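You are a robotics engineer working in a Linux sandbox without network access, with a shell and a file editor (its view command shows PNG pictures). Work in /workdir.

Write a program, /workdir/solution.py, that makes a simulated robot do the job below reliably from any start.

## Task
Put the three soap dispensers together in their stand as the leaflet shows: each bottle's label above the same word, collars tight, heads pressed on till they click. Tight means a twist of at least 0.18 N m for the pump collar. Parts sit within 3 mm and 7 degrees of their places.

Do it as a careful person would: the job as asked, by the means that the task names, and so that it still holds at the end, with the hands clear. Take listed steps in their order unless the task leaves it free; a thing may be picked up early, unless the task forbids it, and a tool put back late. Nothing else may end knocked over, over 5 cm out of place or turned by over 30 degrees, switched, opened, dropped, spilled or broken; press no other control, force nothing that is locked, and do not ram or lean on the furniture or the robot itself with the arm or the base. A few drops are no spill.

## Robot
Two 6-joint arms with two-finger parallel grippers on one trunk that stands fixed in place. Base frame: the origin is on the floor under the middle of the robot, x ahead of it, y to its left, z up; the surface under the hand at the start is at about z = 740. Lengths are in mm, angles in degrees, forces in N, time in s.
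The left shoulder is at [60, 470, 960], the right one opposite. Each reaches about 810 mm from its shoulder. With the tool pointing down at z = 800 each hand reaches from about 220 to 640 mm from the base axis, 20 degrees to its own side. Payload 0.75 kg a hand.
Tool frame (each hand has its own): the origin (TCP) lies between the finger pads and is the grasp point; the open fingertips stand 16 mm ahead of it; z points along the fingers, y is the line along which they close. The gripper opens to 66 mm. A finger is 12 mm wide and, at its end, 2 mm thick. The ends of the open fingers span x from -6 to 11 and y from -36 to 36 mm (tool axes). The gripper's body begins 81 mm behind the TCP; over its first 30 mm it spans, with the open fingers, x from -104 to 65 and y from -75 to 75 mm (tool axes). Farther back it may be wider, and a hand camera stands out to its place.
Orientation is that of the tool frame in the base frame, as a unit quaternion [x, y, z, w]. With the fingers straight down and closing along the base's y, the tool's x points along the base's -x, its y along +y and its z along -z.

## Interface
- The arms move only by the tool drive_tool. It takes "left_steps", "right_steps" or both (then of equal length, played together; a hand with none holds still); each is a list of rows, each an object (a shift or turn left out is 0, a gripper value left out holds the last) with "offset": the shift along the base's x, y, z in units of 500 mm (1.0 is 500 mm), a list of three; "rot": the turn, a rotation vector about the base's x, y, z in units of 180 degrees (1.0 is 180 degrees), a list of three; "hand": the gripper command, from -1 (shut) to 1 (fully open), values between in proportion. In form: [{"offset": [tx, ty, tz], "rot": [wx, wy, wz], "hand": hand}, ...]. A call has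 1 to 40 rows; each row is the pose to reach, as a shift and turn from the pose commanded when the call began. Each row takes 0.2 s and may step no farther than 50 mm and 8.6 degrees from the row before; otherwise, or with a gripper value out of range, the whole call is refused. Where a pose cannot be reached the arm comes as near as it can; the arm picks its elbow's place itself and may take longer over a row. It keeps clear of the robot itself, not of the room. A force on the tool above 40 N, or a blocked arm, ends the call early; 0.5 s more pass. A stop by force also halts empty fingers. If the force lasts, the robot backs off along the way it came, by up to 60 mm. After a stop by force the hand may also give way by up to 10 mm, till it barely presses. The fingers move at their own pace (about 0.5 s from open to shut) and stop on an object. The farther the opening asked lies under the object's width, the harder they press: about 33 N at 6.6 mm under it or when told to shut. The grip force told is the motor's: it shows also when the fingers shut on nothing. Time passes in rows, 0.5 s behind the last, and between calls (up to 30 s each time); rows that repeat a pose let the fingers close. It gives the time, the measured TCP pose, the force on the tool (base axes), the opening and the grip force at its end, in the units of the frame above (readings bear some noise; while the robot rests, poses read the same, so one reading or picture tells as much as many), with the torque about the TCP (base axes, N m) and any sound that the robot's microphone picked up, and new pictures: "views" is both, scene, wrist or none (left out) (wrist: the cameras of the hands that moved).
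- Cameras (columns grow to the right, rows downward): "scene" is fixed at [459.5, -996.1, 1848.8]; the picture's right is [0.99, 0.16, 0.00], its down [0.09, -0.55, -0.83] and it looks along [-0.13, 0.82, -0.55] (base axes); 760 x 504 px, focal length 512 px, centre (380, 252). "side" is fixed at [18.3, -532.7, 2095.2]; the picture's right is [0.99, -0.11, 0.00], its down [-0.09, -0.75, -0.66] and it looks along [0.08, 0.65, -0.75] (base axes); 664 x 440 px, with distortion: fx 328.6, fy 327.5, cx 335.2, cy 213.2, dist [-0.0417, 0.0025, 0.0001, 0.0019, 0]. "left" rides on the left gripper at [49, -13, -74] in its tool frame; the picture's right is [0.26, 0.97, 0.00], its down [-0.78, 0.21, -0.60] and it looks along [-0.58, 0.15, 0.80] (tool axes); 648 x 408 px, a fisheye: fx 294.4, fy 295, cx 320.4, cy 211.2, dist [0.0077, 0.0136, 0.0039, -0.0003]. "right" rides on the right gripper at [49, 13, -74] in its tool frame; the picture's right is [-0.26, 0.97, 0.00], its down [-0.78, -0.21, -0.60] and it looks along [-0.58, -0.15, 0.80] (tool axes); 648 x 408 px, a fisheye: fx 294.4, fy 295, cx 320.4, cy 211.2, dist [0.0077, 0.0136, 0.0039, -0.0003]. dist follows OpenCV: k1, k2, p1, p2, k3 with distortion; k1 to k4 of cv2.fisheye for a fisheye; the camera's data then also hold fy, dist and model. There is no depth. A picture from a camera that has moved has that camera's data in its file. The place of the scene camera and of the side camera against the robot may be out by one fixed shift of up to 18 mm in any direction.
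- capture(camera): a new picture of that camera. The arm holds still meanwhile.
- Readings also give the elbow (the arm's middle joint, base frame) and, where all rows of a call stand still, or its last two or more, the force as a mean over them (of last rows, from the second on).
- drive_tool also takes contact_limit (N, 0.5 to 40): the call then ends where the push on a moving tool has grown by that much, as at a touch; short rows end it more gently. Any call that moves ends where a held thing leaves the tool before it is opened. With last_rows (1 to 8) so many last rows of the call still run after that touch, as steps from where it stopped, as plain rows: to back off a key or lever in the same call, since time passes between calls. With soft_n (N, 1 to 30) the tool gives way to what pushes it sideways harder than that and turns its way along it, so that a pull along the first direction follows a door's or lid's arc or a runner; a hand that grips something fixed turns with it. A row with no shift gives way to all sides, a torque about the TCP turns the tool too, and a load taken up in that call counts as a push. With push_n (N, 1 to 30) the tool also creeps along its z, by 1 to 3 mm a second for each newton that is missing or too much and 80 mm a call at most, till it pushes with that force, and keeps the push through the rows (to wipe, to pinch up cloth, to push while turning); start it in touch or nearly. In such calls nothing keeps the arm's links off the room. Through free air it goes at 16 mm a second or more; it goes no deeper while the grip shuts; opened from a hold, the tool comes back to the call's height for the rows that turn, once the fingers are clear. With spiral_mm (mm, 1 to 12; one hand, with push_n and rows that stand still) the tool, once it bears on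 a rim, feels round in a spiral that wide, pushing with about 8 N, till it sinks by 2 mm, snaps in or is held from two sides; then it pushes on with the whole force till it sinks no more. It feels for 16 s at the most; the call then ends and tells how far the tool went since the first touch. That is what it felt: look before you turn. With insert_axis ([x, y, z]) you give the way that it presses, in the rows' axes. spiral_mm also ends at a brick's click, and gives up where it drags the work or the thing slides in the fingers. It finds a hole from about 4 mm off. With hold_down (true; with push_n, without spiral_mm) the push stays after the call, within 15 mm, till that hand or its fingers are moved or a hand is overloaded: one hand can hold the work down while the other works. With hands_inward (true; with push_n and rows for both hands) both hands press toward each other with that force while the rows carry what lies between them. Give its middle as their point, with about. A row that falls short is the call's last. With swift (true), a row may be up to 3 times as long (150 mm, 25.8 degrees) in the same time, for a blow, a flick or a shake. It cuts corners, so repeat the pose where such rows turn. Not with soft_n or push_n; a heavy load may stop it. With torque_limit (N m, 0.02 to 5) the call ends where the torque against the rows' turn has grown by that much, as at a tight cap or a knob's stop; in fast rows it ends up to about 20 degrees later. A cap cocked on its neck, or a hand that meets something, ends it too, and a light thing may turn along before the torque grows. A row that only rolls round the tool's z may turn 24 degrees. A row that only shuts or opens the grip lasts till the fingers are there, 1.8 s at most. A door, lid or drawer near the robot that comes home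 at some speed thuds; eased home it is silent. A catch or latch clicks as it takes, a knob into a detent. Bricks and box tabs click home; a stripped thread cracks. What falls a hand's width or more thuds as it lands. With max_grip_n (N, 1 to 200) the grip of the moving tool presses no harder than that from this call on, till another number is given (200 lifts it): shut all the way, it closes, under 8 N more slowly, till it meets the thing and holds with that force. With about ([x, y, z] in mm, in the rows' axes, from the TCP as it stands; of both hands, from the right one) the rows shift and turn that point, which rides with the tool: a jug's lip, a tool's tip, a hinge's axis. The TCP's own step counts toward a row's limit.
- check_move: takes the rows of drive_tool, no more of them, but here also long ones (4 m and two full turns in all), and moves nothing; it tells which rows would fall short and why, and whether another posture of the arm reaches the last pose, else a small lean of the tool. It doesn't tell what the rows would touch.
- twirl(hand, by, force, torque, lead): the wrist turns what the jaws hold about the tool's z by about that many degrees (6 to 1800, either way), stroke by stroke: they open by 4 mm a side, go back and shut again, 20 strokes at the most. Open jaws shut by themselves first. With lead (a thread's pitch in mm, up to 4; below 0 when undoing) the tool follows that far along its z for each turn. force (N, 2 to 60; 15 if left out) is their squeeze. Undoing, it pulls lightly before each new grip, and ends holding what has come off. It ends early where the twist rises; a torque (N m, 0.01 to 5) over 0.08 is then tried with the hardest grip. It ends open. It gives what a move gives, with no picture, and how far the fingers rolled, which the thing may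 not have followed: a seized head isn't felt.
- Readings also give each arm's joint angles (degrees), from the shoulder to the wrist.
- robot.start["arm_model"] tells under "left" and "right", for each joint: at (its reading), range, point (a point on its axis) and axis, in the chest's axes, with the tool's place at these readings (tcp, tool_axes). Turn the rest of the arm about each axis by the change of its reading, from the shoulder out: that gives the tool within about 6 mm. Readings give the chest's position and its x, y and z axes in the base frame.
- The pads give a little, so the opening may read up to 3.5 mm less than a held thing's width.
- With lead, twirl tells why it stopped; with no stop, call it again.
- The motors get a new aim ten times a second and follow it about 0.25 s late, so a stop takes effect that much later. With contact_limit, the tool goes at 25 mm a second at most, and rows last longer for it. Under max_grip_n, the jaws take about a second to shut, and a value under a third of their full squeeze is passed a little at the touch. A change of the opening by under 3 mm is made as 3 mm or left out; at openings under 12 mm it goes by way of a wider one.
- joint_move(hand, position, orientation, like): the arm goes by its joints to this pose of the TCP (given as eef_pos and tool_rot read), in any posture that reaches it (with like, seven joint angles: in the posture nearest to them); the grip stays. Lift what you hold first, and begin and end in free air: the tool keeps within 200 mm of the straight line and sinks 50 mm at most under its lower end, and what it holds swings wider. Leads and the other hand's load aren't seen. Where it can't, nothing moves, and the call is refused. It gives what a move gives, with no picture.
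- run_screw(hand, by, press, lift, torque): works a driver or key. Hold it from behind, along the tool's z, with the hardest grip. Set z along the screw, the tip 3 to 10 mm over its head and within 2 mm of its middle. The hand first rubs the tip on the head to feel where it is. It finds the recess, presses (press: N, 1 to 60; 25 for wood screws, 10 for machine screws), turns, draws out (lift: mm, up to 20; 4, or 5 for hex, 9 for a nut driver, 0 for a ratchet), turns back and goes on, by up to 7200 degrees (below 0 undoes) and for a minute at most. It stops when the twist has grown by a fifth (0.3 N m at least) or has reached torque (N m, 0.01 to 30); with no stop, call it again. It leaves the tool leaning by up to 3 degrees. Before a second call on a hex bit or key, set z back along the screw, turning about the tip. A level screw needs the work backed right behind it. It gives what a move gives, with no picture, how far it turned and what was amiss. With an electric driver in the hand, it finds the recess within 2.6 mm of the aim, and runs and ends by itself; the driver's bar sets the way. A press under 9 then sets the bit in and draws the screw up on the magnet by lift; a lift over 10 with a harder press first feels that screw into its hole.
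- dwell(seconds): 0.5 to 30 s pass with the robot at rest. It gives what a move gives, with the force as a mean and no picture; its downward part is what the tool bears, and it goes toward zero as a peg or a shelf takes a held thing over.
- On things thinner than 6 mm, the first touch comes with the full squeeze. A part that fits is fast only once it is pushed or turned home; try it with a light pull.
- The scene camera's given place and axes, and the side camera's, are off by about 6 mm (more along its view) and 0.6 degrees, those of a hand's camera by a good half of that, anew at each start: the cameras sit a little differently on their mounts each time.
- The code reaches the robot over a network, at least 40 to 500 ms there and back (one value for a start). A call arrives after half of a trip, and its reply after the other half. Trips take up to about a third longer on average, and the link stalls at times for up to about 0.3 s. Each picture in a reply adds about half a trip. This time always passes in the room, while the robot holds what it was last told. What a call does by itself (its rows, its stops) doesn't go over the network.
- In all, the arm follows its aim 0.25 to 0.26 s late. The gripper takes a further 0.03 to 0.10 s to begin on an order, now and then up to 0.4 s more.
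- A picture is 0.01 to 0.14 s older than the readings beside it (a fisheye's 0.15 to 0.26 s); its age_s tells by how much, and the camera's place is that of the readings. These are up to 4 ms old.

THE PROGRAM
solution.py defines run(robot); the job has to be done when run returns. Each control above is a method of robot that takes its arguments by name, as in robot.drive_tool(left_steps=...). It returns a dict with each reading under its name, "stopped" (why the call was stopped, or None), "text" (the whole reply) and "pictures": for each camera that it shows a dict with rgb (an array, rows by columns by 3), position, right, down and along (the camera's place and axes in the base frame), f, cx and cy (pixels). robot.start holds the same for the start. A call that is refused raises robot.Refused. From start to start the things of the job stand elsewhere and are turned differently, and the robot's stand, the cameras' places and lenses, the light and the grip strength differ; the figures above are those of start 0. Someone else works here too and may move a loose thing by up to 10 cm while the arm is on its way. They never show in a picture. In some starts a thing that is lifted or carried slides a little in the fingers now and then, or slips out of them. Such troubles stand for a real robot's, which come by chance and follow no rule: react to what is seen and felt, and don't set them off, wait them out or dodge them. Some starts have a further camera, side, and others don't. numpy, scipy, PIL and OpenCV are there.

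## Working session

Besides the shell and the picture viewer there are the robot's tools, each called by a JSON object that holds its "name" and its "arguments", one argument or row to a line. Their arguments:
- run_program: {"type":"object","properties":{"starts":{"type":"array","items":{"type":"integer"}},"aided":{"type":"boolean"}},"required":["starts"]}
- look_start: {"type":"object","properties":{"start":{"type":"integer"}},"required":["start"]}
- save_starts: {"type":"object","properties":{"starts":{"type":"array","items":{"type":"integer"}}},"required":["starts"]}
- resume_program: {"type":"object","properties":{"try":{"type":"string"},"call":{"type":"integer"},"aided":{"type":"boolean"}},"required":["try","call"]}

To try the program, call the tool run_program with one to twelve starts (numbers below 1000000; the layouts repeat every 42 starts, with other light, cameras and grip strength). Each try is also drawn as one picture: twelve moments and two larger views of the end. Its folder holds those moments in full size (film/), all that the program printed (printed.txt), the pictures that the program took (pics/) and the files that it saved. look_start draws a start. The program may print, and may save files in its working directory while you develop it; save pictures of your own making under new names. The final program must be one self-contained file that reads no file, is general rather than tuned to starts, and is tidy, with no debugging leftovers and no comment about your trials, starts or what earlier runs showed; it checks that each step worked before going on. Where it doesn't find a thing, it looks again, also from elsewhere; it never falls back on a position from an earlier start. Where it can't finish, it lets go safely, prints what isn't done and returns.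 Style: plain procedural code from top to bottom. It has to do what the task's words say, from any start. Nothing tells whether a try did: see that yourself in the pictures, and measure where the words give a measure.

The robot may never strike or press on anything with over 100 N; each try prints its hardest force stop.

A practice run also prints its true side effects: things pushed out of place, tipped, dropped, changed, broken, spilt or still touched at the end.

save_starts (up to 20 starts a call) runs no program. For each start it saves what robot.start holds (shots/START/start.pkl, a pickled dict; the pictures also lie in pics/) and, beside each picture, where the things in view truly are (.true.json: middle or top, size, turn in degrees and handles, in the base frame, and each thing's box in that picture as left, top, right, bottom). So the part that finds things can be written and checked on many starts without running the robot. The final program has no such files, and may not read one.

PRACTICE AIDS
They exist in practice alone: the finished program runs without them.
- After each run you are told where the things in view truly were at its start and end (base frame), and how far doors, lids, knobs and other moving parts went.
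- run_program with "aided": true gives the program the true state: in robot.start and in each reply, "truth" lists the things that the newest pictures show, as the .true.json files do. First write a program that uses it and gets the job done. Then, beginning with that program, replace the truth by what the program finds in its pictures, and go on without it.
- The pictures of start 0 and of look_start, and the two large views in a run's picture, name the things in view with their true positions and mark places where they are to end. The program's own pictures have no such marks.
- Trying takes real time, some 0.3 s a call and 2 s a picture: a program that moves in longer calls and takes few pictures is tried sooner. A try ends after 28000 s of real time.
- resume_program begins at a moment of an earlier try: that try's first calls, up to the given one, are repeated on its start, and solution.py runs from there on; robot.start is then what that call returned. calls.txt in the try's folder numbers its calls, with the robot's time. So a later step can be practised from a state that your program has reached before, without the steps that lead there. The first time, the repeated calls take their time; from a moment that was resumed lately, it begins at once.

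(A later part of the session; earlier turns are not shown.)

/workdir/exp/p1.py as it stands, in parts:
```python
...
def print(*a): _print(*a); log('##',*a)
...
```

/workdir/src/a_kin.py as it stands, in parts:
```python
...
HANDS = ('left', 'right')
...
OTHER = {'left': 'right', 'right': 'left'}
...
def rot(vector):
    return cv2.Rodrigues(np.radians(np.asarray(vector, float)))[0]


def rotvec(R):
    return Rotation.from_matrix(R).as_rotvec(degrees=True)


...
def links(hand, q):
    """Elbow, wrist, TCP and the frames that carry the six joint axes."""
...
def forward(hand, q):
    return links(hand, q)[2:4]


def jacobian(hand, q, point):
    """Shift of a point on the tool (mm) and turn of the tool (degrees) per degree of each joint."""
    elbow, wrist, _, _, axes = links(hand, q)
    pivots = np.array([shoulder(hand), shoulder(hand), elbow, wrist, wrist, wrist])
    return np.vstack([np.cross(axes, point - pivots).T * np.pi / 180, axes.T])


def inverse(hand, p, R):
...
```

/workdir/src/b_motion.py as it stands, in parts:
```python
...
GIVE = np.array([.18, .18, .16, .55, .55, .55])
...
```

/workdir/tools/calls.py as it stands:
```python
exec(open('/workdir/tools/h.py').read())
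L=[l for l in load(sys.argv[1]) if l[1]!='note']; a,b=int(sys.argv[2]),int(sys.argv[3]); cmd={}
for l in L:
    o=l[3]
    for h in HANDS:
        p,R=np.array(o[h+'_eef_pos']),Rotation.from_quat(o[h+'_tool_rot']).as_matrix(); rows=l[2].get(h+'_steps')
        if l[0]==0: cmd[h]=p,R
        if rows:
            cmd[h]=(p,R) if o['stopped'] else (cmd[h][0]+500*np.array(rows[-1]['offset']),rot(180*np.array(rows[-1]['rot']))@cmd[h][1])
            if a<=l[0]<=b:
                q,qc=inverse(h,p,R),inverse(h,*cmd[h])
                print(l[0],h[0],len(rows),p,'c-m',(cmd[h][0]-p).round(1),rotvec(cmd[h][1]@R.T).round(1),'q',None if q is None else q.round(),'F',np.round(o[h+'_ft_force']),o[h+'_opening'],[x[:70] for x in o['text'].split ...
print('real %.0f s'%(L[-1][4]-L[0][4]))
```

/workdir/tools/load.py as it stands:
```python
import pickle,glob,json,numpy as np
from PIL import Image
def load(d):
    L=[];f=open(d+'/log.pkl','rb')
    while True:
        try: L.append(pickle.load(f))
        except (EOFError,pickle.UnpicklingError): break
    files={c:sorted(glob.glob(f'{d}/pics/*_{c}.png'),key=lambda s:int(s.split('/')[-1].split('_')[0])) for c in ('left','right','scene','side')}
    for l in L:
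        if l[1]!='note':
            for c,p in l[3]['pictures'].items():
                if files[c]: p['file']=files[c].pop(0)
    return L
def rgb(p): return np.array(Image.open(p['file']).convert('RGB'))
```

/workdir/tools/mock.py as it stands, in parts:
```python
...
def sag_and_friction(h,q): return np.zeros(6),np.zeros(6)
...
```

```bash
cd /workdir && cat tools/h.py | head -60; cat > tools/t11.py <<'E'
exec(open('/workdir/tools/h.py').read())
import glob
for run_ in sys.argv[1:]:
    L=[l for l in load(run_) if l[1]!='note']; cmd={}; out={h:[] for h in HANDS}; epoch={h:0 for h in HANDS}
    for l in L:
        o=l[3]
        for h in HANDS:
            p,R=np.array(o[h+'_eef_pos']),Rotation.from_quat(o[h+'_tool_rot']).as_matrix(); rows=l[2].get(h+'_steps')
            if l[0]==0: cmd[h]=p,R
            if rows:
                cmd[h]=(p,R) if o['stopped'] else (cmd[h][0]+500*np.array(rows[-1]['offset']),rot(180*np.array(rows[-1]['rot']))@cmd[h][1])
                if o['stopped'] or 'out of reach' in o['text']: epoch[h]+=1
            if rows or l[0]==0:
                q=inverse(h,p,R)
                if q is None: continue
                J=jacobian(h,q,p); W=np.r_[o[h+'_ft_force'],o[h+'_wrist_torque']]
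                tau=np.degrees(J[:3]).T@W[:3]/1000+J[3:].T@W[3:]
                pe,Re=forward(h,q+sag_and_friction(h,q)[0]-GIVE*tau)
                out[h].append(np.r_[l[0],epoch[h],pe-cmd[h][0],rotvec(cmd[h][1].T@Re),forward(h,q+sag_and_friction(h,q)[0])[0]-cmd[h][0]])
    for h in HANDS:
        a=np.array(out[h])
        for e in np.unique(a[:,1]):
            b=a[a[:,1]==e]
            print(run_[-4:],h[0],int(b[0,0]),len(b),'mean',b[:,2:8].mean(0).round(1),'sd',b[:,2:8].std(0).round(1),'without',b[:,8:].std(0).round(1))
E
python tools/t11.py runs/016_start1047 runs/016_start1020 runs/016_start1023 | cut -c1-200
```

```text
import sys,pickle,json,time,os,glob
os.environ['OPENBLAS_NUM_THREADS']='1'
for _f in sorted(glob.glob('/workdir/src/*.py')): exec(compile(open(_f).read(),_f,'exec'))
exec(open('/workdir/tools/load.py').read())
np.set_printoptions(precision=2,suppress=True,linewidth=200)
def reset():
    S.clear(); S.update({k:{} for k in ('q','aim','mount','view')},snaps=0,held=dict.fromkeys(HANDS),failed=[])
    for k,n in (('offset',6),('slack',6),('shift',3),('lean',3)): S[k]={h:np.zeros(n) for h in HANDS}
def replay(d,upto=10**9,frm=0):
    reset(); V=[]; L=load(d)
    for l in L:
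        if l[1]=='note' or l[0]>upto: continue
        o=l[3]
        if 'left_eef_pos' not in o: continue
        for c,p in o['pictures'].items():
            if c in HANDS: p['rgb']=rgb(p)
        take(o)
        for h in HANDS:
            if h in o['pictures']: v=S['view'][h]; v['n']=l[0]; v['file']=o['pictures'][h]['file']; V.append(v)
    return L,V
def truths(L):
    T={}
    for l in L:
        if l[1]!='note':
            for t in l[3].get('truth') or []: T.setdefault((t['name'],tuple(t['centre'])),t)
    return list(T.values())
def show(ims,cols,name='a',sc=1.,r=True):
    ims=[cv2.resize(np.ascontiguousarray(i[::-1,::-1] if r else i),None,fx=sc,fy=sc,interpolation=cv2.INTER_CUBIC) if sc!=1 else (i[::-1,::-1] if r else i) for i in ims]
    ims=[np.dstack([i]*3) if i.ndim==2 else i for i in ims]
    h=max(i.shape[0] for i in ims);w=max(i.shape[1] for i in ims);M=np.zeros((h*-(-len(ims)//cols),w*cols,3),np.uint8)
    for k,i in enumerate(ims): M[k//cols*h:k//cols*h+i.shape[0],k%cols*w:k%cols*w+i.shape[1]]=np.clip(i,0,255)
    Image.fromarray(M).save(f'/workdir/view/{name}.png')
def calibrated(d,upto=10**9,nsurvey=10):
    L,V=replay(d,upto); f=d+'/cal.pkl'
    if os.path.exists(f): S.update(pickle.load(open(f,'rb')))
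    else:
        Vs=[v for v in V if v['n']<=nsurvey]; calibrate(Vs,matched_rays(Vs)); pickle.dump({k:S[k] for k in ('offset','shift','lean')},open(f,'wb'))
    for v in V: aim_view(v)
    return L,V
def rectify(v,c,half,px,up=UP):
    """virtual pinhole looking at c, with world-up up; half-width in mm at c"""
    w=unit(c-v['eye']); r=unit(np.cross(w,up)) if abs(w@up)<.97 else unit(np.cross(w,v['axes'][:,1])); dn=np.cross(w,r); s=np.linspace(-half,half,px)
    return cv2.remap(v['rgb'],*project(v,c+s[None,:,None]*r+s[:,None,None]*dn).astype(np.float32).transpose(2,0,1),cv2.INTER_CUBIC)
KIND={'seal':'seal','collar':'collar','spring':'spring','head':'head','soap':'pump','bottle':'bottle','stand':'stand'}
def from_truth(t):
    k=[v for n,v in KIND.items() if n in t['name']][0]; p=np.array(t['centre'],float); p[2]=t['foot_top_z'][0] if k!='pump' else t['foot_top_z'][1]-29
    yaw=(t['yaw'] or 0)+(-90 if k in('stand','bottle','head') else 0)
    return new_thing(k,p,rot_z(yaw))
def overlay(v,things,c,half,px,covers=()):
    im=rectify(v,c,half,px); w=unit(c-v['eye']); r=unit(np.cross(w,UP)) if abs(w@UP)<.97 else unit(np.cross(w,v['axes'][:,1])); dn=np.cross(w,r)
    for t in things:
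        P=seen_outline(t,v,covers)[0]-v['eye']; P=P/(P@w)[:,None]*norm(c-v['eye']); uv=(np.stack([P@r,P@dn],1)/half+1)/2*(px-1)
        for u in uv.round().astype(int):
            if 0<=u[0]<px and 0<=u[1]<px: im[u[1],u[0]]=(0,255,255)
    return im
def logged(d):
    L,V=replay(d); S.update([l[3] for l in L if l[1]=='note' and l[2]=='cal'][0])
    for v in V: aim_view(v)
    return L,V
def view_at(V,n,h=None): return [v for v in V if v['n']<=n and (h is None or v['hand']==h)][-1]
1047 l 0 181 mean [ 1.2  0.3  8.5  0.8 -0.5 -0. ] sd [3.1 4.1 6.5 0.8 1.4 0.5] without [2.3 3.4 6.6]
1047 r 0 97 mean [ 0.3 -0.3 11.9 -1.1 -0.7 -0. ] sd [2.8 1.9 4.9 0.7 1.  0.2] without [1.6 1.1 5.5]
1047 r 251 269 mean [ 3.3  3.9 11.5  0.6 -0.4 -0.2] sd [2.7 3.8 6.  1.1 0.8 0.2] without [1.1 0.9 5.3]
1020 l 0 244 mean [ 1.3 -0.4  7.2  0.6 -0.9  0. ] sd [3.9 4.2 7.2 0.8 1.5 0.5] without [3.  3.7 6. ]
1020 l 493 49 mean [ 0.4 -0.3  8.3  0.3  0.2 -0.1] sd [2.9 4.9 7.  1.  1.4 0.2] without [1.2 0.9 4.6]
1020 l 542 147 mean [ 2.4 -2.7 12.7 -0.3 -0.9 -0.1] sd [2.3 3.5 7.9 0.5 1.5 0.3] without [1.8 1.6 5.8]
1020 l 689 5 mean [ 3.4 -0.5  4.7  0.6  0.6  0.1] sd [0.9 0.6 1.5 0.2 0.1 0.1] without [0.8 0.1 3.2]
1020 l 694 15 mean [ 3.4 -1.3 26.1  0.6  0.5  0.3] sd [2.  1.7 2.6 0.2 0.7 0.2] without [2.1 1.9 4.6]
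1020 l 709 5 mean [ 3.5 -0.9 39.6  0.3  0.5  0.2] sd [1.7 0.8 3.  0.4 0.5 0.1] without [1.1 0.9 3.7]
1020 l 714 9 mean [ -7.1  26.7 172.8   2.3  -2.1  60.2] sd [2.  0.7 2.3 0.5 0.6 0.2] without [1.1 0.6 2.5]
1020 l 723 20 mean [ 3.7  4.9 81.3 -0.2 -0.4 27.4] sd [2.1 1.6 3.7 0.8 0.8 0.3] without [1.7 1.8 3. ]
1020 r 0 112 mean [ 1.   1.  11.6 -1.1 -0.8 -0. ] sd [2.7 2.4 5.3 0.8 1.1 0.2] without [1.3 1.1 5.4]
1020 r 276 124 mean [ 2.8  3.6 10.5  0.2 -0.2 -0.4] sd [2.5 3.7 5.7 1.1 0.8 0.3] without [0.9 1.  5.2]
1020 r 420 29 mean [ 0.6  1.9 10.6 -0.8 -0.8 -0.2] sd [2.3 3.1 4.9 0.5 1.2 0.2] without [1.6 0.7 5.2]
1020 r 449 9 mean [-0.4  1.   7.8  0.1 -0.5 -0.9] sd [1.7 2.4 3.  0.2 0.7 0.9] without [1.2 1.3 5.4]
1023 l 0 186 mean [ 1.6  0.1  8.7  0.4 -1.1 -0.1] sd [4.3 4.1 6.2 0.7 1.2 0.5] without [4.7 4.2 6. ]
1023 r 0 105 mean [-0.2  1.4 13.4 -1.3 -0.7 -0.1] sd [2.3 2.1 5.2 0.6 1.  0.2] without [1.4 1.3 6. ]
1023 r 261 257 mean [ 3.   3.9 11.8  0.7 -0.1 -0. ] sd [2.9 4.4 7.1 1.1 0.9 0.2] without [0.9 0.8 5.9]
```

```bash
cd /workdir && cat > tools/t11.py <<'E'
exec(open('/workdir/tools/h.py').read())
from scipy.optimize import least_squares
D=[]
for run_ in sys.argv[1:]:
    L=[l for l in load(run_) if l[1]!='note']; cmd={}; out={h:[] for h in HANDS}; epoch={h:0 for h in HANDS}
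    for l in L:
        o=l[3]
        for h in HANDS:
            p,R=np.array(o[h+'_eef_pos']),Rotation.from_quat(o[h+'_tool_rot']).as_matrix(); rows=l[2].get(h+'_steps')
            if l[0]==0: cmd[h]=p,R
            if rows:
                cmd[h]=(p,R) if o['stopped'] else (cmd[h][0]+500*np.array(rows[-1]['offset']),rot(180*np.array(rows[-1]['rot']))@cmd[h][1])
                if o['stopped'] or 'out of reach' in o['text']: epoch[h]+=1
            if rows and not epoch[h]:
                q=inverse(h,p,R)
                if q is None or q[2]<45: continue
                J=jacobian(h,q,p); W=np.r_[o[h+'_ft_force'],o[h+'_wrist_torque']]
                tau=np.degrees(J[:3]).T@W[:3]/1000+J[3:].T@W[3:]
                d=np.linalg.solve(J,np.r_[cmd[h][0]-p,rotvec(cmd[h][1]@R.T)])
                A=np.linalg.inv(J)@np.block([[np.eye(3),np.zeros((3,3))],[np.zeros((3,3)),R]])
                arm, tool = (np.degrees(jacobian(h, q, point)[2]) / 500 for point in links(h, q)[1:3])
                out[h].append((d,A,tau,sag_and_friction(h,q)[0],arm,tool-arm,q))
    D+=[[np.array(c) for c in zip(*out[h])] for h in HANDS]
pickle.dump(D,open('/tmp/D.pkl','wb'))
def res(x):
    return np.concatenate([(d+A@x[18+6*k:24+6*k]-arm*x[6:12]-tool*x[12:18]+x[:6]*tau) for k,(d,A,tau,sag,arm,tool,q) in enumerate(D)])
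x=least_squares(lambda x:np.r_[res(x).ravel(),1e-3*x],np.zeros(18+6*len(D)),loss='soft_l1',f_scale=.1).x
print(x.reshape(-1,6).round(3)); r=res(x); print(r.std(0),np.median(abs(r),0)*1.5)
print('tau sd',np.concatenate([d[2] for d in D]).std(0))
E
python tools/t11.py runs/016_start1047 runs/016_start1020 runs/016_start1023 | cut -c1-200
```

```text
[[ 0.23  0.26  0.11  0.34 -0.01  1.46]
 [ 0.    0.84  0.77 -0.    0.   -0.  ]
 [ 0.    0.39 -0.02  1.29  0.32 -0.  ]
 [ 0.39 -0.09  6.58  0.8  -0.59  0.07]
 [ 0.53  0.29  9.52 -1.02 -0.77 -0.03]
 [ 0.75 -0.75  5.85  0.6  -0.86  0.04]
 [ 1.31  1.03  9.77 -1.06 -0.81 -0.05]
 [ 0.66 -0.22  6.72  0.34 -1.03 -0.04]
 [ 0.03  1.43 11.6  -1.17 -0.7  -0.03]]
[0.35 0.55 0.35 0.21 0.31 0.29] [0.17 0.46 0.29 0.19 0.26 0.25]
tau sd [0.62 1.53 2.25 0.21 1.45 0.05]
```

```bash
cd /workdir && cat > tools/t12.py <<'E'
exec(open('/workdir/tools/h.py').read())
D=pickle.load(open('/tmp/D.pkl','rb'))
from scipy.optimize import least_squares
def res(x):
    return np.concatenate([(d+A@x[48+6*k:54+6*k]-arm*x[36:42]-tool*x[42:48]+tau@x[:36].reshape(6,6)) for k,(d,A,tau,sag,arm,tool,q) in enumerate(D)])
x=least_squares(lambda x:np.r_[res(x).ravel(),1e-3*x],np.zeros(48+6*len(D)),loss='soft_l1',f_scale=.1).x
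print(x.reshape(-1,6).round(2)); r=res(x); print(r.std(0),np.median(abs(r),0)*1.5)
E
python tools/t12.py; grep -h -o "stopped in[^']*\|[a-z]* hand out of reach[^']*" runs/016*/dev.txt | sed 's/[0-9]\+/N/g' | sort | uniq -c; python - <<'E'
exec(open('/workdir/tools/h.py').read())
for r in ('1014','1047','1020'):
    L=[l for l in load('runs/016_start'+r) if l[1]!='note']
    for l in [l for l in L if 'out of reach' in l[3]['text'] or l[3]['stopped']][:3]:
        print(r,l[0],{k:len(v) if isinstance(v,list) else v for k,v in l[2].items()},repr(l[3]['stopped']),[x for x in l[3]['text'].splitlines() if not x.startswith(('left_','right_','clock','chest','left joints','right joints'))])
E
```

```text
[[ 0.19 -0.02  0.02  0.08 -0.05  0.03]
 [-0.02  0.3  -0.02 -0.01  0.03  0.02]
 [ 0.03  0.05  0.16  0.01 -0.08 -0.02]
 [ 0.3  -0.03 -0.04  0.23  0.06 -0.04]
 [-0.04 -0.42 -0.08  0.    0.11  0.03]
 [-0.25 -0.07 -0.04 -0.04 -0.62  1.48]
 [ 0.    0.94  0.71 -0.   -0.    0.  ]
 [-0.    0.43 -0.05  1.36  0.41  0.  ]
 [ 0.28 -0.11  6.47  0.8  -0.6   0.08]
 [ 0.25  0.14  9.81 -1.02 -0.79 -0.03]
 [ 0.69 -0.71  5.68  0.6  -0.84  0.04]
 [ 1.08  1.01  9.82 -1.06 -0.81 -0.06]
 [ 0.61 -0.2   6.39  0.33 -1.02 -0.03]
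 [-0.11  1.36 11.7  -1.17 -0.7  -0.03]]
[0.32 0.25 0.35 0.2  0.3  0.29] [0.18 0.2  0.28 0.18 0.25 0.26]
      8 left hand out of reach, approached as far as the arm can: row N (row N: joint N at its end (N is at the shoulder); short by N.N mm and N.N degrees)
     40 left hand out of reach, approached as far as the arm can: row N (row N: joint N, N at its end (N is at the shoulder); short by N.N mm and N.N degrees)
     18 left hand out of reach, approached as far as the arm can: row N (row N: the arm is stretched; short by N.N mm and N.N degrees)
      3 left hand out of reach, approached as far as the arm can: row N (row N: the arm would meet the robot
      2 right hand out of reach, approached as far as the arm can: row N (row N: joint N at its end (N is at the shoulder); short by N.N mm and N.N degrees)
      3 right hand out of reach, approached as far as the arm can: row N (row N: the arm is stretched; short by N.N mm and N.N degrees)
      4 right hand out of reach, approached as far as the arm can: row N (row N: the arm would meet the robot
      2 stopped in row N (left hand): the held thing left the tool; the commanded pose is now the measured one
      1 stopped in row N (left hand): the held thing left the tool; the commanded pose is now the measured one.
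      1 stopped in row N (left hand): the torque grew by the amount asked; the commanded pose is now the measured one
      1 stopped in row N (right hand): the held thing left the tool; the commanded pose is now the measured one
      4 stopped in row N (right hand): the torque grew by the amount asked; the commanded pose is now the measured one
1014 28 {'views': 'wrist', 'left_steps': 22} None ["left hand out of reach, approached as far as the arm can: row 19 (row 19: the arm would meet the robot's body; short by 20.0 mm and 0.0 degrees)"]
1014 83 {'views': 'wrist', 'left_steps': 27} None ['left hand out of reach, approached as far as the arm can: row 24 (row 24: the arm is stretched; short by 4.0 mm and 3.0 degrees)']
1014 231 {'views': 'wrist', 'left_steps': 16} None ['left hand out of reach, approached as far as the arm can: row 3 (row 3: the arm is stretched; short by 16.0 mm and 6.0 degrees)']
1047 251 {'torque_limit': 0.2, 'right_steps': 36} 'stopped in row 20 (right hand): the torque grew by the amount asked; the commanded pose is now the measured one' ['stopped in row 20 (right hand): the torque grew by the amount asked; the commanded pose is now the measured one']
1020 276 {'torque_limit': 0.2, 'right_steps': 36} 'stopped in row 27 (right hand): the torque grew by the amount asked; the commanded pose is now the measured one' ['stopped in row 27 (right hand): the torque grew by the amount asked; the commanded pose is now the measured one']
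1020 420 {'torque_limit': 0.2, 'right_steps': 36} 'stopped in row 32 (right hand): the held thing left the tool; the commanded pose is now the measured one' ['stopped in row 32 (right hand): the held thing left the tool; the commanded pose is now the measured one']
1020 449 {'torque_limit': 0.2, 'right_steps': 36} 'stopped in row 7 (right hand): the torque grew by the amount asked; the commanded pose is now the measured one' ['stopped in row 7 (right hand): the torque grew by the amount asked; the commanded pose is now the measured one']
```

```bash
cd /workdir && cat > tools/t13.py <<'E'
exec(open('/workdir/tools/h.py').read())
import re
for r in sorted(glob.glob('runs/01[3-9]_start*')):
    try: L=[l for l in load(r) if l[1]!='note']
    except Exception as e: continue
    n=0
    for l in L:
        o=l[3]
        if 'out of reach' in o.get('text',''):
            x=[x for x in o['text'].splitlines() if 'out of reach' in x][0]; h=x.split()[0]
            if h not in HANDS: continue
            n+=1
            if n<3 or 'meet' in x:
                p,R=np.array(o[h+'_eef_pos']),Rotation.from_quat(o[h+'_tool_rot']).as_matrix(); q=inverse(h,p,R)
                print(r[5:],l[0],h[0],len(l[2][h+'_steps']),p.round(),R[:,2].round(1),R[:,0].round(1),q.round() if q is not None else None,'other',np.round(o[OTHER[h]+'_eef_pos']),x.split('can:')[1][:90])
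E
python tools/t13.py | cut -c1-260
```

```text
016_start1013 50 r 22 [ 227. -108.  833.] [ 0.3 -0.6 -0.8] [-0.4  0.7 -0.6] [ 78.  39.  85. -25.  88. 145.] other [ 264.  471. 1009.]  row 20 (row 20: the arm would meet the robot's body; short by 17.0 mm and 0.0 degrees)
016_start1013 63 r 23 [152.  -6. 854.] [ 0.3 -0.6 -0.8] [-0.4  0.7 -0.6] [ 87.  57.  46. -21. 111. 144.] other [ 264.  471. 1009.]  row 21 (row 21: the arm would meet the robot's body; short by 10.0 mm and 0.0 degrees)
016_start1013 64 r 17 [  69. -136.  959.] [ 0.7 -0.1 -0.8] [-0.7  0.1 -0.7] [109.   8. 109. -37.  84. 127.] other [ 264.  471. 1009.]  row 11 (row 11: the arm would meet the robot's body; short by 5.0 mm and 1.0 degrees)
016_start1013 92 r 10 [144.  -2. 852.] [ 0.2 -0.3 -0.9] [-0.6  0.7 -0.4] [ 86.  44.  65. -16.  90. 139.] other [ 265.  468. 1007.]  row 7 (row 7: the arm would meet the robot's body; short by 33.0 mm and 2.0 degrees)
016_start1014 28 l 22 [203.  55. 856.] [ 0.3  0.5 -0.8] [-0.4 -0.7 -0.6] [ 82.  43.  71. -24.  95. 146.] other [ 275. -471. 1005.]  row 19 (row 19: the arm would meet the robot's body; short by 20.0 mm and 0.0 degrees)
016_start1014 83 l 27 [496.  90. 962.] [ 0. -0. -1.] [ 0.4 -0.9  0. ] [ 41.  57.  17.  -1. 105. 153.] other [ 276. -470. 1004.]  row 24 (row 24: the arm is stretched; short by 4.0 mm and 3.0 degrees)
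016_start1020 694 l 21 [219. 237. 831.] [ 0.5  0.3 -0.8] [-0.7 -0.4 -0.6] [ 80.  15. 132. -44.  59. 141.] other [ 274. -459. 1015.]  row 19 (row 19: the arm would meet the robot's body; short by 10.0 mm and 0.0 degrees)
016_start1020 709 l 14 [239. 536. 819.] [ 0.2 -0.3 -0.9] [-0.5  0.8 -0.3] [ -41.   -4.  153.   32.   39. -128.] other [ 274. -459. 1015.]  row 13 (row 13: the arm would meet the robot's body; short by 11.0 mm and 0.0 degrees)
```

```bash
cd /workdir && for s in 1013 1030; do echo == $s; grep -v "pose \[" runs/016_start$s/dev.txt | head -48 | cut -c1-190; done
```

```text
== 1013
1 2s   ! ['head pan, tilt: [-1.4, 52.7]']
2 6s   ! ['head pan, tilt: [-1.4, 52.7]']
3 12s   ! ['head pan, tilt: [-1.4, 52.7]']
4 18s   ! ['head pan, tilt: [-1.4, 52.7]']
5 24s   ! ['head pan, tilt: [-1.4, 52.7]']
6 29s   ! ['head pan, tilt: [-1.4, 52.7]']
7 36s   ! ['head pan, tilt: [-1.4, 52.7]']
8 42s   ! ['head pan, tilt: [-1.4, 52.7]']
9 48s   ! ['head pan, tilt: [-1.4, 52.7]']
10 56s   ! ['head pan, tilt: [-1.4, 52.7]']
11 62s   ! ['head pan, tilt: [-1.4, 52.7]']
11 62s room cpu 14
12 86s   ! ['head pan, tilt: [-1.4, 52.7]']
13 90s   ! ['head pan, tilt: [-1.4, 52.7]']
14 97s   ! ['head pan, tilt: [-1.4, 52.7]']
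14 97s looked [468.3  456.45 763.03] [('left', 212), ('left', 211)]
14 97s searched 20 cpu 43
14 97s RELAY bottleo [365.7  95.8 748.6] yaw -171 tilt 0 ('T', [363, 97], -80.0, 0, [752.0, 859.0]) s0.64 left cost 1 grip 90/0 to [430. 263. 749.] lean 0 cpu 43
15 119s   ! ['head pan, tilt: [-1.4, 52.7]']
15 119s     pick bottle d [-0.2  1.3  0.2] [-0.   0.   0.1] s0.66/198 ('T', [363, 97], -80.0, 0, [752.0, 859.0])
16 121s   ! ['head pan, tilt: [-1.4, 52.7]']
17 123s   ! ['head pan, tilt: [-1.4, 52.7]']
17 123s     grip 49.1 True
18 128s   ! ['head pan, tilt: [-1.4, 52.7]']
18 128s     look_at_load bottle d [ 0.4 -0.4  0.2] [-0.1  0.3 -0.4] s0.58/178 ('T', [426, 265], -30.0, 0, [796.0, 904.0])
19 131s   ! ['head pan, tilt: [-1.4, 52.7]']
19 131s     carry 751 [-0.8  0.1  0.8]
20 133s   ! ['head pan, tilt: [-1.4, 52.7]']
21 135s   ! ['head pan, tilt: [-1.4, 52.7]']
21 135s     set_down bottle d [-0.2  1.   0.3] [ 0.   0.  -0.1] s0.62/201 ('T', [427, 265], -30.0, 0, [752.0, 859.0])
21 135s RELAY collar [ 381.7 -189.   749.9] yaw 4 tilt 0 ('T', [330, -17], -169.0, 0, [752.0, 770.0]) s0.67 right cost 0 grip 30/0 to [ 376. -337.  749.] lean 0 cpu 44
22 139s   ! ['head pan, tilt: [-1.4, 52.7]']
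23 143s   ! ['head pan, tilt: [-1.4, 52.7]']
23 143s     pick collar d [ 0.8 -0.6 -0.3] [0. 0. 0.] s0.62/171 ('T', [330, -17], -169.0, 0, [752.0, 770.0])
24 146s   ! ['head pan, tilt: [-1.4, 52.7]']
25 147s   ! ['head pan, tilt: [-1.4, 52.7]']
26 148s   ! ['head pan, tilt: [-1.4, 52.7]']
27 150s   ! ['head pan, tilt: [-1.4, 52.7]']
27 150s     grip 32.5 True
28 153s   ! ['head pan, tilt: [-1.4, 52.7]']
28 153s     look_at_load collar d [ 0.2 -0.1 -0.2] [ 0.1 -0.4 -0. ] s0.55/128 ('T', [552, -103], -66.0, 0, [752.0, 770.0])
28 153s     look_at_load collar d [ 0.3 -0.1 -0.4] [ 0.  -0.5  0.1] s0.55/128 ('T', [552, -103], -66.0, 0, [752.0, 770.0])
28 153s     look_at_load collar d [ 0.2 -0.1 -0.4] [-0.1 -0.5  0.8] s0.55/128 ('T', [552, -103], -66.0, 0, [752.0, 770.0])
29 157s   ! ['head pan, tilt: [-1.4, 52.7]']
29 157s     carry 751 [ 0.1  0.7 -0.1]
30 158s   ! ['head pan, tilt: [-1.4, 52.7]']
31 160s   ! ['head pan, tilt: [-1.4, 52.7]']
31 160s     set_down collar d [-0.1  1.3 -0.1] [0. 0. 0.] s0.47/171 ('T', [552, -103], -66.0, 0, [752.0, 770.0])
== 1030
11 59s room cpu 15
11 59s searched 20 cpu 37
11 59s RELAY bottleo [436.9 272.9 750.8] yaw 6 tilt 0 ('T', [446, 272], 97.0, 0, [752.0, 859.0]) s0.65 left cost 1 grip 0/0 to [430. 417. 751.] lean 0 cpu 37
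13 95s     pick bottle d [-1.8  1.4 -0.3] [0. 0. 0.] s0.66/208 ('T', [446, 272], 97.0, 0, [752.0, 859.0])
16 100s     grip 48.9 True
17 103s     look_at_load bottle d [-0.   0.3  0.2] [ 0.1 -0.1  0.1] s0.56/177 ('T', [442, 416], 90.0, 0, [796.0, 903.0])
18 107s     carry 753 [-0.6  1.  -0.6]
20 110s     set_down bottle d [-0.5  0.8  0.6] [0.  0.  0.3] s0.65/208 ('T', [442, 415], 90.0, 0, [752.0, 859.0])
20 110s RELAY head [386.  183.2 750. ] yaw 51 tilt 0 ('T', [403, 192], 141.0, 0, [752.0, 773.0]) s0.68 left cost 2 grip -160/0 to [498. 514. 751.] lean 0 cpu 38
21 116s     pick head d [-1.3  2.3  0. ] [0. 0. 1.] s0.64/196 ('T', [403, 192], 141.0, 0, [752.0, 773.0])
23 120s     grip 24.6 True
24 126s     look_at_load head d [-0.3 -0.1  0.4] [ 0.2  0.2 -0.2] s0.66/146 ('T', [499, 514], -90.0, 1, [797.0, 819.0])
25 129s     carry 753 [-1.  -0.5 -0.6]
27 133s     set_down head d [-0.4 -0.2  0.4] [ 0.   0.  -0.1] s0.62/199 ('T', [499, 512], -91.0, 0, [752.0, 773.0])
27 133s RELAY collar [371.2  75.4 750.4] yaw 33 tilt 0 ('T', [380, 75], 52.0, 0, [752.0, 770.0]) s0.66 left cost 2 grip -90/0 to [566. 487. 751.] lean 0 cpu 39
28 138s     pick collar d [-1.   1.9 -0.4] [0. 0. 0.] s0.50/160 ('T', [380, 75], 52.0, 0, [752.0, 770.0])
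30 142s     grip 32.4 True
31 148s     look_at_load collar d [-0.9  0.   0.2] [ 0.1 -0.5 -0. ] s0.59/127 ('T', [574, 484], 108.0, 0, [795.0, 814.0])
32 151s     carry 753 [-1.7 -0.1 -0.9]
34 154s     set_down collar d [-1.   0.1  0.4] [0. 0. 0.] s0.70/167 ('T', [577, 484], 108.0, 0, [752.0, 770.0])
34 154s RELAY spring [448.6  68.7 750. ] yaw -8 tilt 0 ('T', [464, -63], -170.0, 0, [752.0, 768.0]) s0.49 left cost 13 grip -30/0 to [335. 626. 751.] lean 0 cpu 40
35 160s     pick spring d [-0.9  2.7 -0.6] [0. 0. 0.] s0.63/126 ('T', [456, 69], -78.0, 0, [752.0, 768.0])
37 164s     grip 16.2 True
38 170s     look_at_load spring d [-0.3 -0.1 -0.8] [ 0.8 -0.6  0.3] s0.70/75 ('T', [347, 623], -8.0, 1, [798.0, 814.0])
39 174s     carry 753 [-0.   0.6  0.4]
41 177s     set_down spring d [ 0.7  1.1 -0.2] [0. 0. 0.] s0.59/126 ('T', [349, 626], -8.0, 0, [752.0, 768.0])
41 177s RELAY spring [456.6 -63.1 751.5] yaw -2 tilt 0 ('T', [464, -63], -170.0, 0, [752.0, 768.0]) s0.48 right cost 21 grip -90/0 to [ 485. -197.  751.] lean 0 cpu 41
43 186s     pick spring d [-1.7  1.3 -0.2] [0. 0. 0.] s0.62/126 ('T', [464, -63], -170.0, 0, [752.0, 768.0])
49 194s     grip 16.5 True
50 201s     look_at_load spring d [-0.1 -0.5 -0.6] [ 0.1 -0.4  0.3] s0.59/56 ('T', [491, -200], -44.0, 0, [796.0, 812.0])
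51 204s     carry 753 [-0.6 -1.2  0.4]
53 207s     set_down spring d [ 0.4 -0.7 -0. ] [0. 0. 0.] s0.62/125 ('T', [492, -199], -45.0, 0, [752.0, 768.0])
53 207s PULL stand [557.  215.1 750.1] yaw -179 tilt 0 ('T', [565, 214], -89.0, 0, [752.0, 786.0]) s0.58 to stand [373.5 -48.  750.1] yaw -178 tilt 0
53 207s     left cost -468 grip -0/0 [  0 -45  25] 9
55 220s     pull stand d [-2.2  1.8  0.5] [0.  0.  0.4] s0.58/186 ('T', [565, 214], -89.0, 0, [752.0, 786.0])
57 225s     grip 38.1 True
58 227s     haul [ 1.7  8.  -0.7] [-0.1  0.1  2.9] [-8. -1.  0.] 38.1
59 229s     haul [ 4.2  9.8 -0.6] [-0.2  0.   2.5] [-8. -6.  0.] 38.1
60 231s     haul [ 5.5  8.3 -0.6] [-0.2  0.   3.3] [ -9. -10.   1.] 38.1
61 233s     haul [ 4.9  4.8 -0.7] [-0.2  0.   2.4] [-10. -12.   1.] 38.1
62 236s     haul [ 1.8  4.2 -1. ] [-0.1  0.3  2.5] [-10. -13.   1.] 38.1
63 238s     haul [ 1.7  2.7 -1.3] [-0.2  0.3  1.8] [ -8. -14.   1.] 38.1
64 240s     haul [-1.3 -1.4 -1.8] [-0.4  0.3  0.7] [ -7. -14.   2.] 38.1
65 243s     haul [-2.1 -3.6 -2.3] [-0.8  0.3  0.7] [ -6. -14.   3.] 38.1
68 251s looked [372.62 -53.45 767.61] [('left', 290)]
68 251s     pull stand d [-0.   2.1 -0.9] [0.  0.  0.4] s0.59/416 ('T', [381, -53], -88.0, 0, [752.0, 786.0])
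68 251s     label blue [ 0.57 -3.26 -2.22  0.  ]
68 251s     label green [ 2.96 -3.83 -0.16 -0.13]
```

```bash
cd /workdir && sed -i "s/'stops so far'))\]/'stops so far','head pan'))]/" exp/dev.py && sed -i "s/'stops so far'))\]/'stops so far','head pan'))]/" tools/calls.py; grep -v "pose \[\|head pan" runs/016_start1013/dev.txt | sed -n 17,60p | cut -c1-190; echo; grep -v "pose \[\|head pan" runs/016_start1030/dev.txt | grep -n "pump" | head -30 | cut -c1-190
```

```text
31 160s     set_down collar d [-0.1  1.3 -0.1] [0. 0. 0.] s0.47/171 ('T', [552, -103], -66.0, 0, [752.0, 770.0])
31 160s LOOK AGAIN [array([ 376.03, -335.43,  757.89])]
34 174s looked [ 376.03 -335.43  749.03] [('right', 280), ('right', 279), ('right', 278)]
36 188s looked [ 412.5  -245.    757.03] [('right', 149), ('right', 150)]
38 204s looked [ 375.   -342.5   757.03] [('right', 150), ('right', 150)]
38 204s searched 20 cpu 61
38 204s RELAY collar [331.6 -17.6 749.2] yaw 12 tilt 0 ('T', [330, -17], -169.0, 0, [752.0, 770.0]) s0.64 right cost 2 grip 45/0 to [ 322. -267.  749.] lean 0 cpu 61
39 219s     pick collar d [ 0.1 -1.4 -0.5] [0. 0. 0.] s0.61/170 ('T', [330, -17], -169.0, 0, [752.0, 770.0])
44 226s     grip 32.2 True
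45 231s     look_at_load collar d [0.6 0.2 0.2] [ 0.1 -0.3  0.1] s0.56/129 ('T', [321, -263], 164.0, 0, [797.0, 815.0])
45 231s     look_at_load collar d [0.6 0.1 0.2] [-0.  -0.3  0.4] s0.56/130 ('T', [321, -263], 164.0, 0, [797.0, 815.0])
45 231s     look_at_load collar d [0.6 0.2 0.2] [-0.1 -0.4  0.7] s0.56/128 ('T', [321, -263], 164.0, 0, [797.0, 815.0])
46 234s     carry 751 [-0.9  1.  -0.3]
48 238s     set_down collar d [-1.2  0.6  0. ] [0. 0. 0.] s0.50/170 ('T', [320, -264], 164.0, 0, [752.0, 770.0])
48 238s LOOK AGAIN [array([ 320.77, -266.39,  758.08])]
51 251s looked [ 320.77 -266.39  749.03] [('right', 278), ('right', 288), ('right', 303)]
51 251s searched 20 cpu 64
51 251s RELAY head [ 246.8 -161.6  749.8] yaw 41 tilt 0 ('T', [254, -152], 132.0, 0, [752.0, 773.0]) s0.64 right cost 6 grip -0/0 to [ 376. -434.  749.] lean 0 cpu 65
52 260s     pick head d [ 0.2  0.  -0.1] [0.  0.  0.6] s0.65/207 ('T', [270, -397], -8.0, 0, [752.0, 773.0])
59 272s     grip 0.0 False
61 276s ## Trying again, as the head did not come between the fingers.
61 276s LOOK AGAIN [array([ 246.97, -161.61,  760.11])]
64 287s looked [ 246.97 -161.61  749.03] [('right', 305), ('right', 295), ('right', 351)]
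66 299s looked [ 250.   -160.    757.03] [('right', 271), ('right', 285)]
66 299s searched 20 cpu 76
66 299s RELAY spring [398.9  37.3 750.3] yaw -1 tilt 0 ('T', [396, 38], -65.0, 0, [752.0, 768.0]) s0.56 left cost 1 grip -0/0 to [254. 166. 749.] lean 0 cpu 77
68 318s     pick spring d [-0.9  1.  -0.6] [0. 0. 0.] s0.68/125 ('T', [396, 38], -65.0, 0, [752.0, 768.0])
72 324s     grip 16.6 True
74 332s     look_at_load spring d [ 0.4 -0.4 -0.8] [-1.6 -0.8 -0.1] s0.59/58 ('T', [250, 164], -124.0, 0, [797.0, 813.0])
75 335s     carry 751 [-0.6  0.6  0.5]
77 339s     set_down spring d [-0.7  1.4 -0.3] [0. 0. 0.] s0.64/125 ('T', [250, 167], -124.0, 0, [752.0, 768.0])
77 339s RELAY head [ 246.  -161.8  749.1] yaw 40 tilt 0 ('T', [270, -397], -8.0, 0, [752.0, 773.0]) s0.46 right cost 6 grip -0/0 to [ 376. -434.  749.] lean 0 cpu 78
79 348s     pick head d [ 1.   0.8 -0.1] [0.  0.  1.4] s0.68/153 ('T', [270, -397], -8.0, 0, [752.0, 773.0])
86 365s     grip 0.0 False
88 369s ## Trying again, as the head did not come between the fingers.
88 369s LOOK AGAIN [array([ 247.07, -161.09,  759.54])]
91 381s looked [ 247.07 -161.09  749.03] [('right', 338), ('right', 325), ('right', 378)]
92 385s ## Trying again, as a move was refused: row 4 steps farther than a row can; nothing moved.
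92 385s LOOK AGAIN []
161 536s ## Trying again, as a move was refused: row 5 steps farther than a row can; nothing moved.
161 536s LOOK AGAIN []
162 540s ## Trying again, as a move was refused: row 12 steps farther than a row can; nothing moved.
162 540s LOOK AGAIN []
162 540s ## Trying again, as a move was refused: row 4 steps farther than a row can; nothing moved.

119:146 436s FIT pump [601.7 -19.5 836.2] yaw 0 tilt 0 ('T', [610, -20], -89.0, 0, [764.0, 869.0]) s0.60 pocket 1 right cost 105 grip -120/-45 cpu 61
120:148 450s     pick pump d [-1.3  1.3 -0. ] [0. 0. 0.] s0.60/187 ('T', [610, -20], -89.0, 0, [764.0, 869.0])
122:157 466s     look_at_load pump d [0. 0. 0.] [0. 0. 0.] s0.00/0 ('T', [414, -82], -2.0, 1, [889.0, 995.0])
123:157 466s     look_at_load pump d [0. 0. 0.] [0. 0. 0.] s0.00/0 ('T', [414, -82], -2.0, 1, [889.0, 995.0])
124:157 466s     look_at_load pump d [0. 0. 0.] [0. 0. 0.] s0.00/0 ('T', [414, -82], -2.0, 1, [889.0, 995.0])
125:157 466s ## Trying again, as the pump does not show between the fingers as it should.
130:164 481s     set_down pump d [ 0.8 -1.5  0. ] [0. 0. 0.] s0.63/187 ('T', [611, -22], -79.0, 0, [764.0, 869.0])
131:164 481s FIT pump [601.2 -19.6 836.2] yaw 0 tilt 0 ('T', [611, -22], -79.0, 0, [764.0, 869.0]) s0.63 pocket 1 right cost 104 grip -120/-45 cpu 65
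132:165 485s     pick pump d [0.3 0.7 0.1] [0. 0. 0.] s0.62/187 ('T', [611, -22], -79.0, 0, [764.0, 869.0])
134:175 508s     look_at_load pump d [0. 0. 0.] [0. 0. 0.] s0.00/0 ('T', [338, -33], -166.0, 0, [892.0, 997.0])
135:175 508s     look_at_load pump d [0. 0. 0.] [0. 0. 0.] s0.00/0 ('T', [338, -33], -166.0, 0, [892.0, 997.0])
136:175 508s     look_at_load pump d [0. 0. 0.] [0. 0. 0.] s0.00/0 ('T', [338, -33], -166.0, 0, [892.0, 997.0])
137:175 508s ## Trying again, as the pump does not show between the fingers as it should.
142:182 529s     set_down pump d [-0.8 -1.5 -0. ] [0. 0. 0.] s0.62/188 ('T', [610, -23], -79.0, 0, [764.0, 869.0])
143:182 529s FIT pump [600.7 -20.4 836.3] yaw 0 tilt 0 ('T', [610, -23], -79.0, 0, [764.0, 869.0]) s0.62 pocket 1 right cost 107 grip -120/-45 cpu 68
144:183 534s     pick pump d [ 0.3 -0.  -0. ] [0. 0. 0.] s0.63/187 ('T', [610, -23], -79.0, 0, [764.0, 869.0])
146:192 548s     look_at_load pump d [0. 0. 0.] [0. 0. 0.] s0.00/0 ('T', [395, -96], -28.0, 0, [883.0, 988.0])
147:192 548s     look_at_load pump d [0. 0. 0.] [0. 0. 0.] s0.00/0 ('T', [395, -96], -28.0, 0, [883.0, 988.0])
148:192 548s     look_at_load pump d [0. 0. 0.] [0. 0. 0.] s0.00/0 ('T', [395, -96], -28.0, 0, [883.0, 988.0])
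149:192 548s ## Trying again, as the pump does not show between the fingers as it should.
154:198 562s     set_down pump d [-0.4  1.5  0.2] [0. 0. 0.] s0.64/188 ('T', [610, -22], -75.0, 0, [764.0, 869.0])
155:198 562s FIT pump [600.7 -18.9 836.4] yaw 0 tilt 0 ('T', [610, -22], -75.0, 0, [764.0, 869.0]) s0.64 pocket 1 right cost 105 grip -120/-45 cpu 71
156:199 566s     pick pump d [-0.4 -1.4 -0.1] [0. 0. 0.] s0.66/187 ('T', [610, -22], -75.0, 0, [764.0, 869.0])
158:209 589s     look_at_load pump d [0. 0. 0.] [0. 0. 0.] s0.00/0 ('T', [335, -56], -133.0, 0, [889.0, 994.0])
159:209 589s     look_at_load pump d [0. 0. 0.] [0. 0. 0.] s0.00/0 ('T', [335, -56], -133.0, 0, [889.0, 994.0])
160:209 589s     look_at_load pump d [0. 0. 0.] [0. 0. 0.] s0.00/0 ('T', [335, -56], -133.0, 0, [889.0, 994.0])
161:209 589s ## Trying again, as the pump does not show between the fingers as it should.
166:212 594s ## Trying again, as the pump has left the hand.
176:232 716s FIT pump [602.9 -74.2 836.1] yaw 0 tilt 0 ('T', [611, -76], -75.0, 0, [764.0, 869.0]) s0.62 pocket 2 right cost 85 grip -165/-35 cpu 97
177:234 734s     pick pump d [-0.7 -0.6 -0.1] [0. 0. 0.] s0.68/193 ('T', [611, -76], -75.0, 0, [764.0, 869.0])
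```

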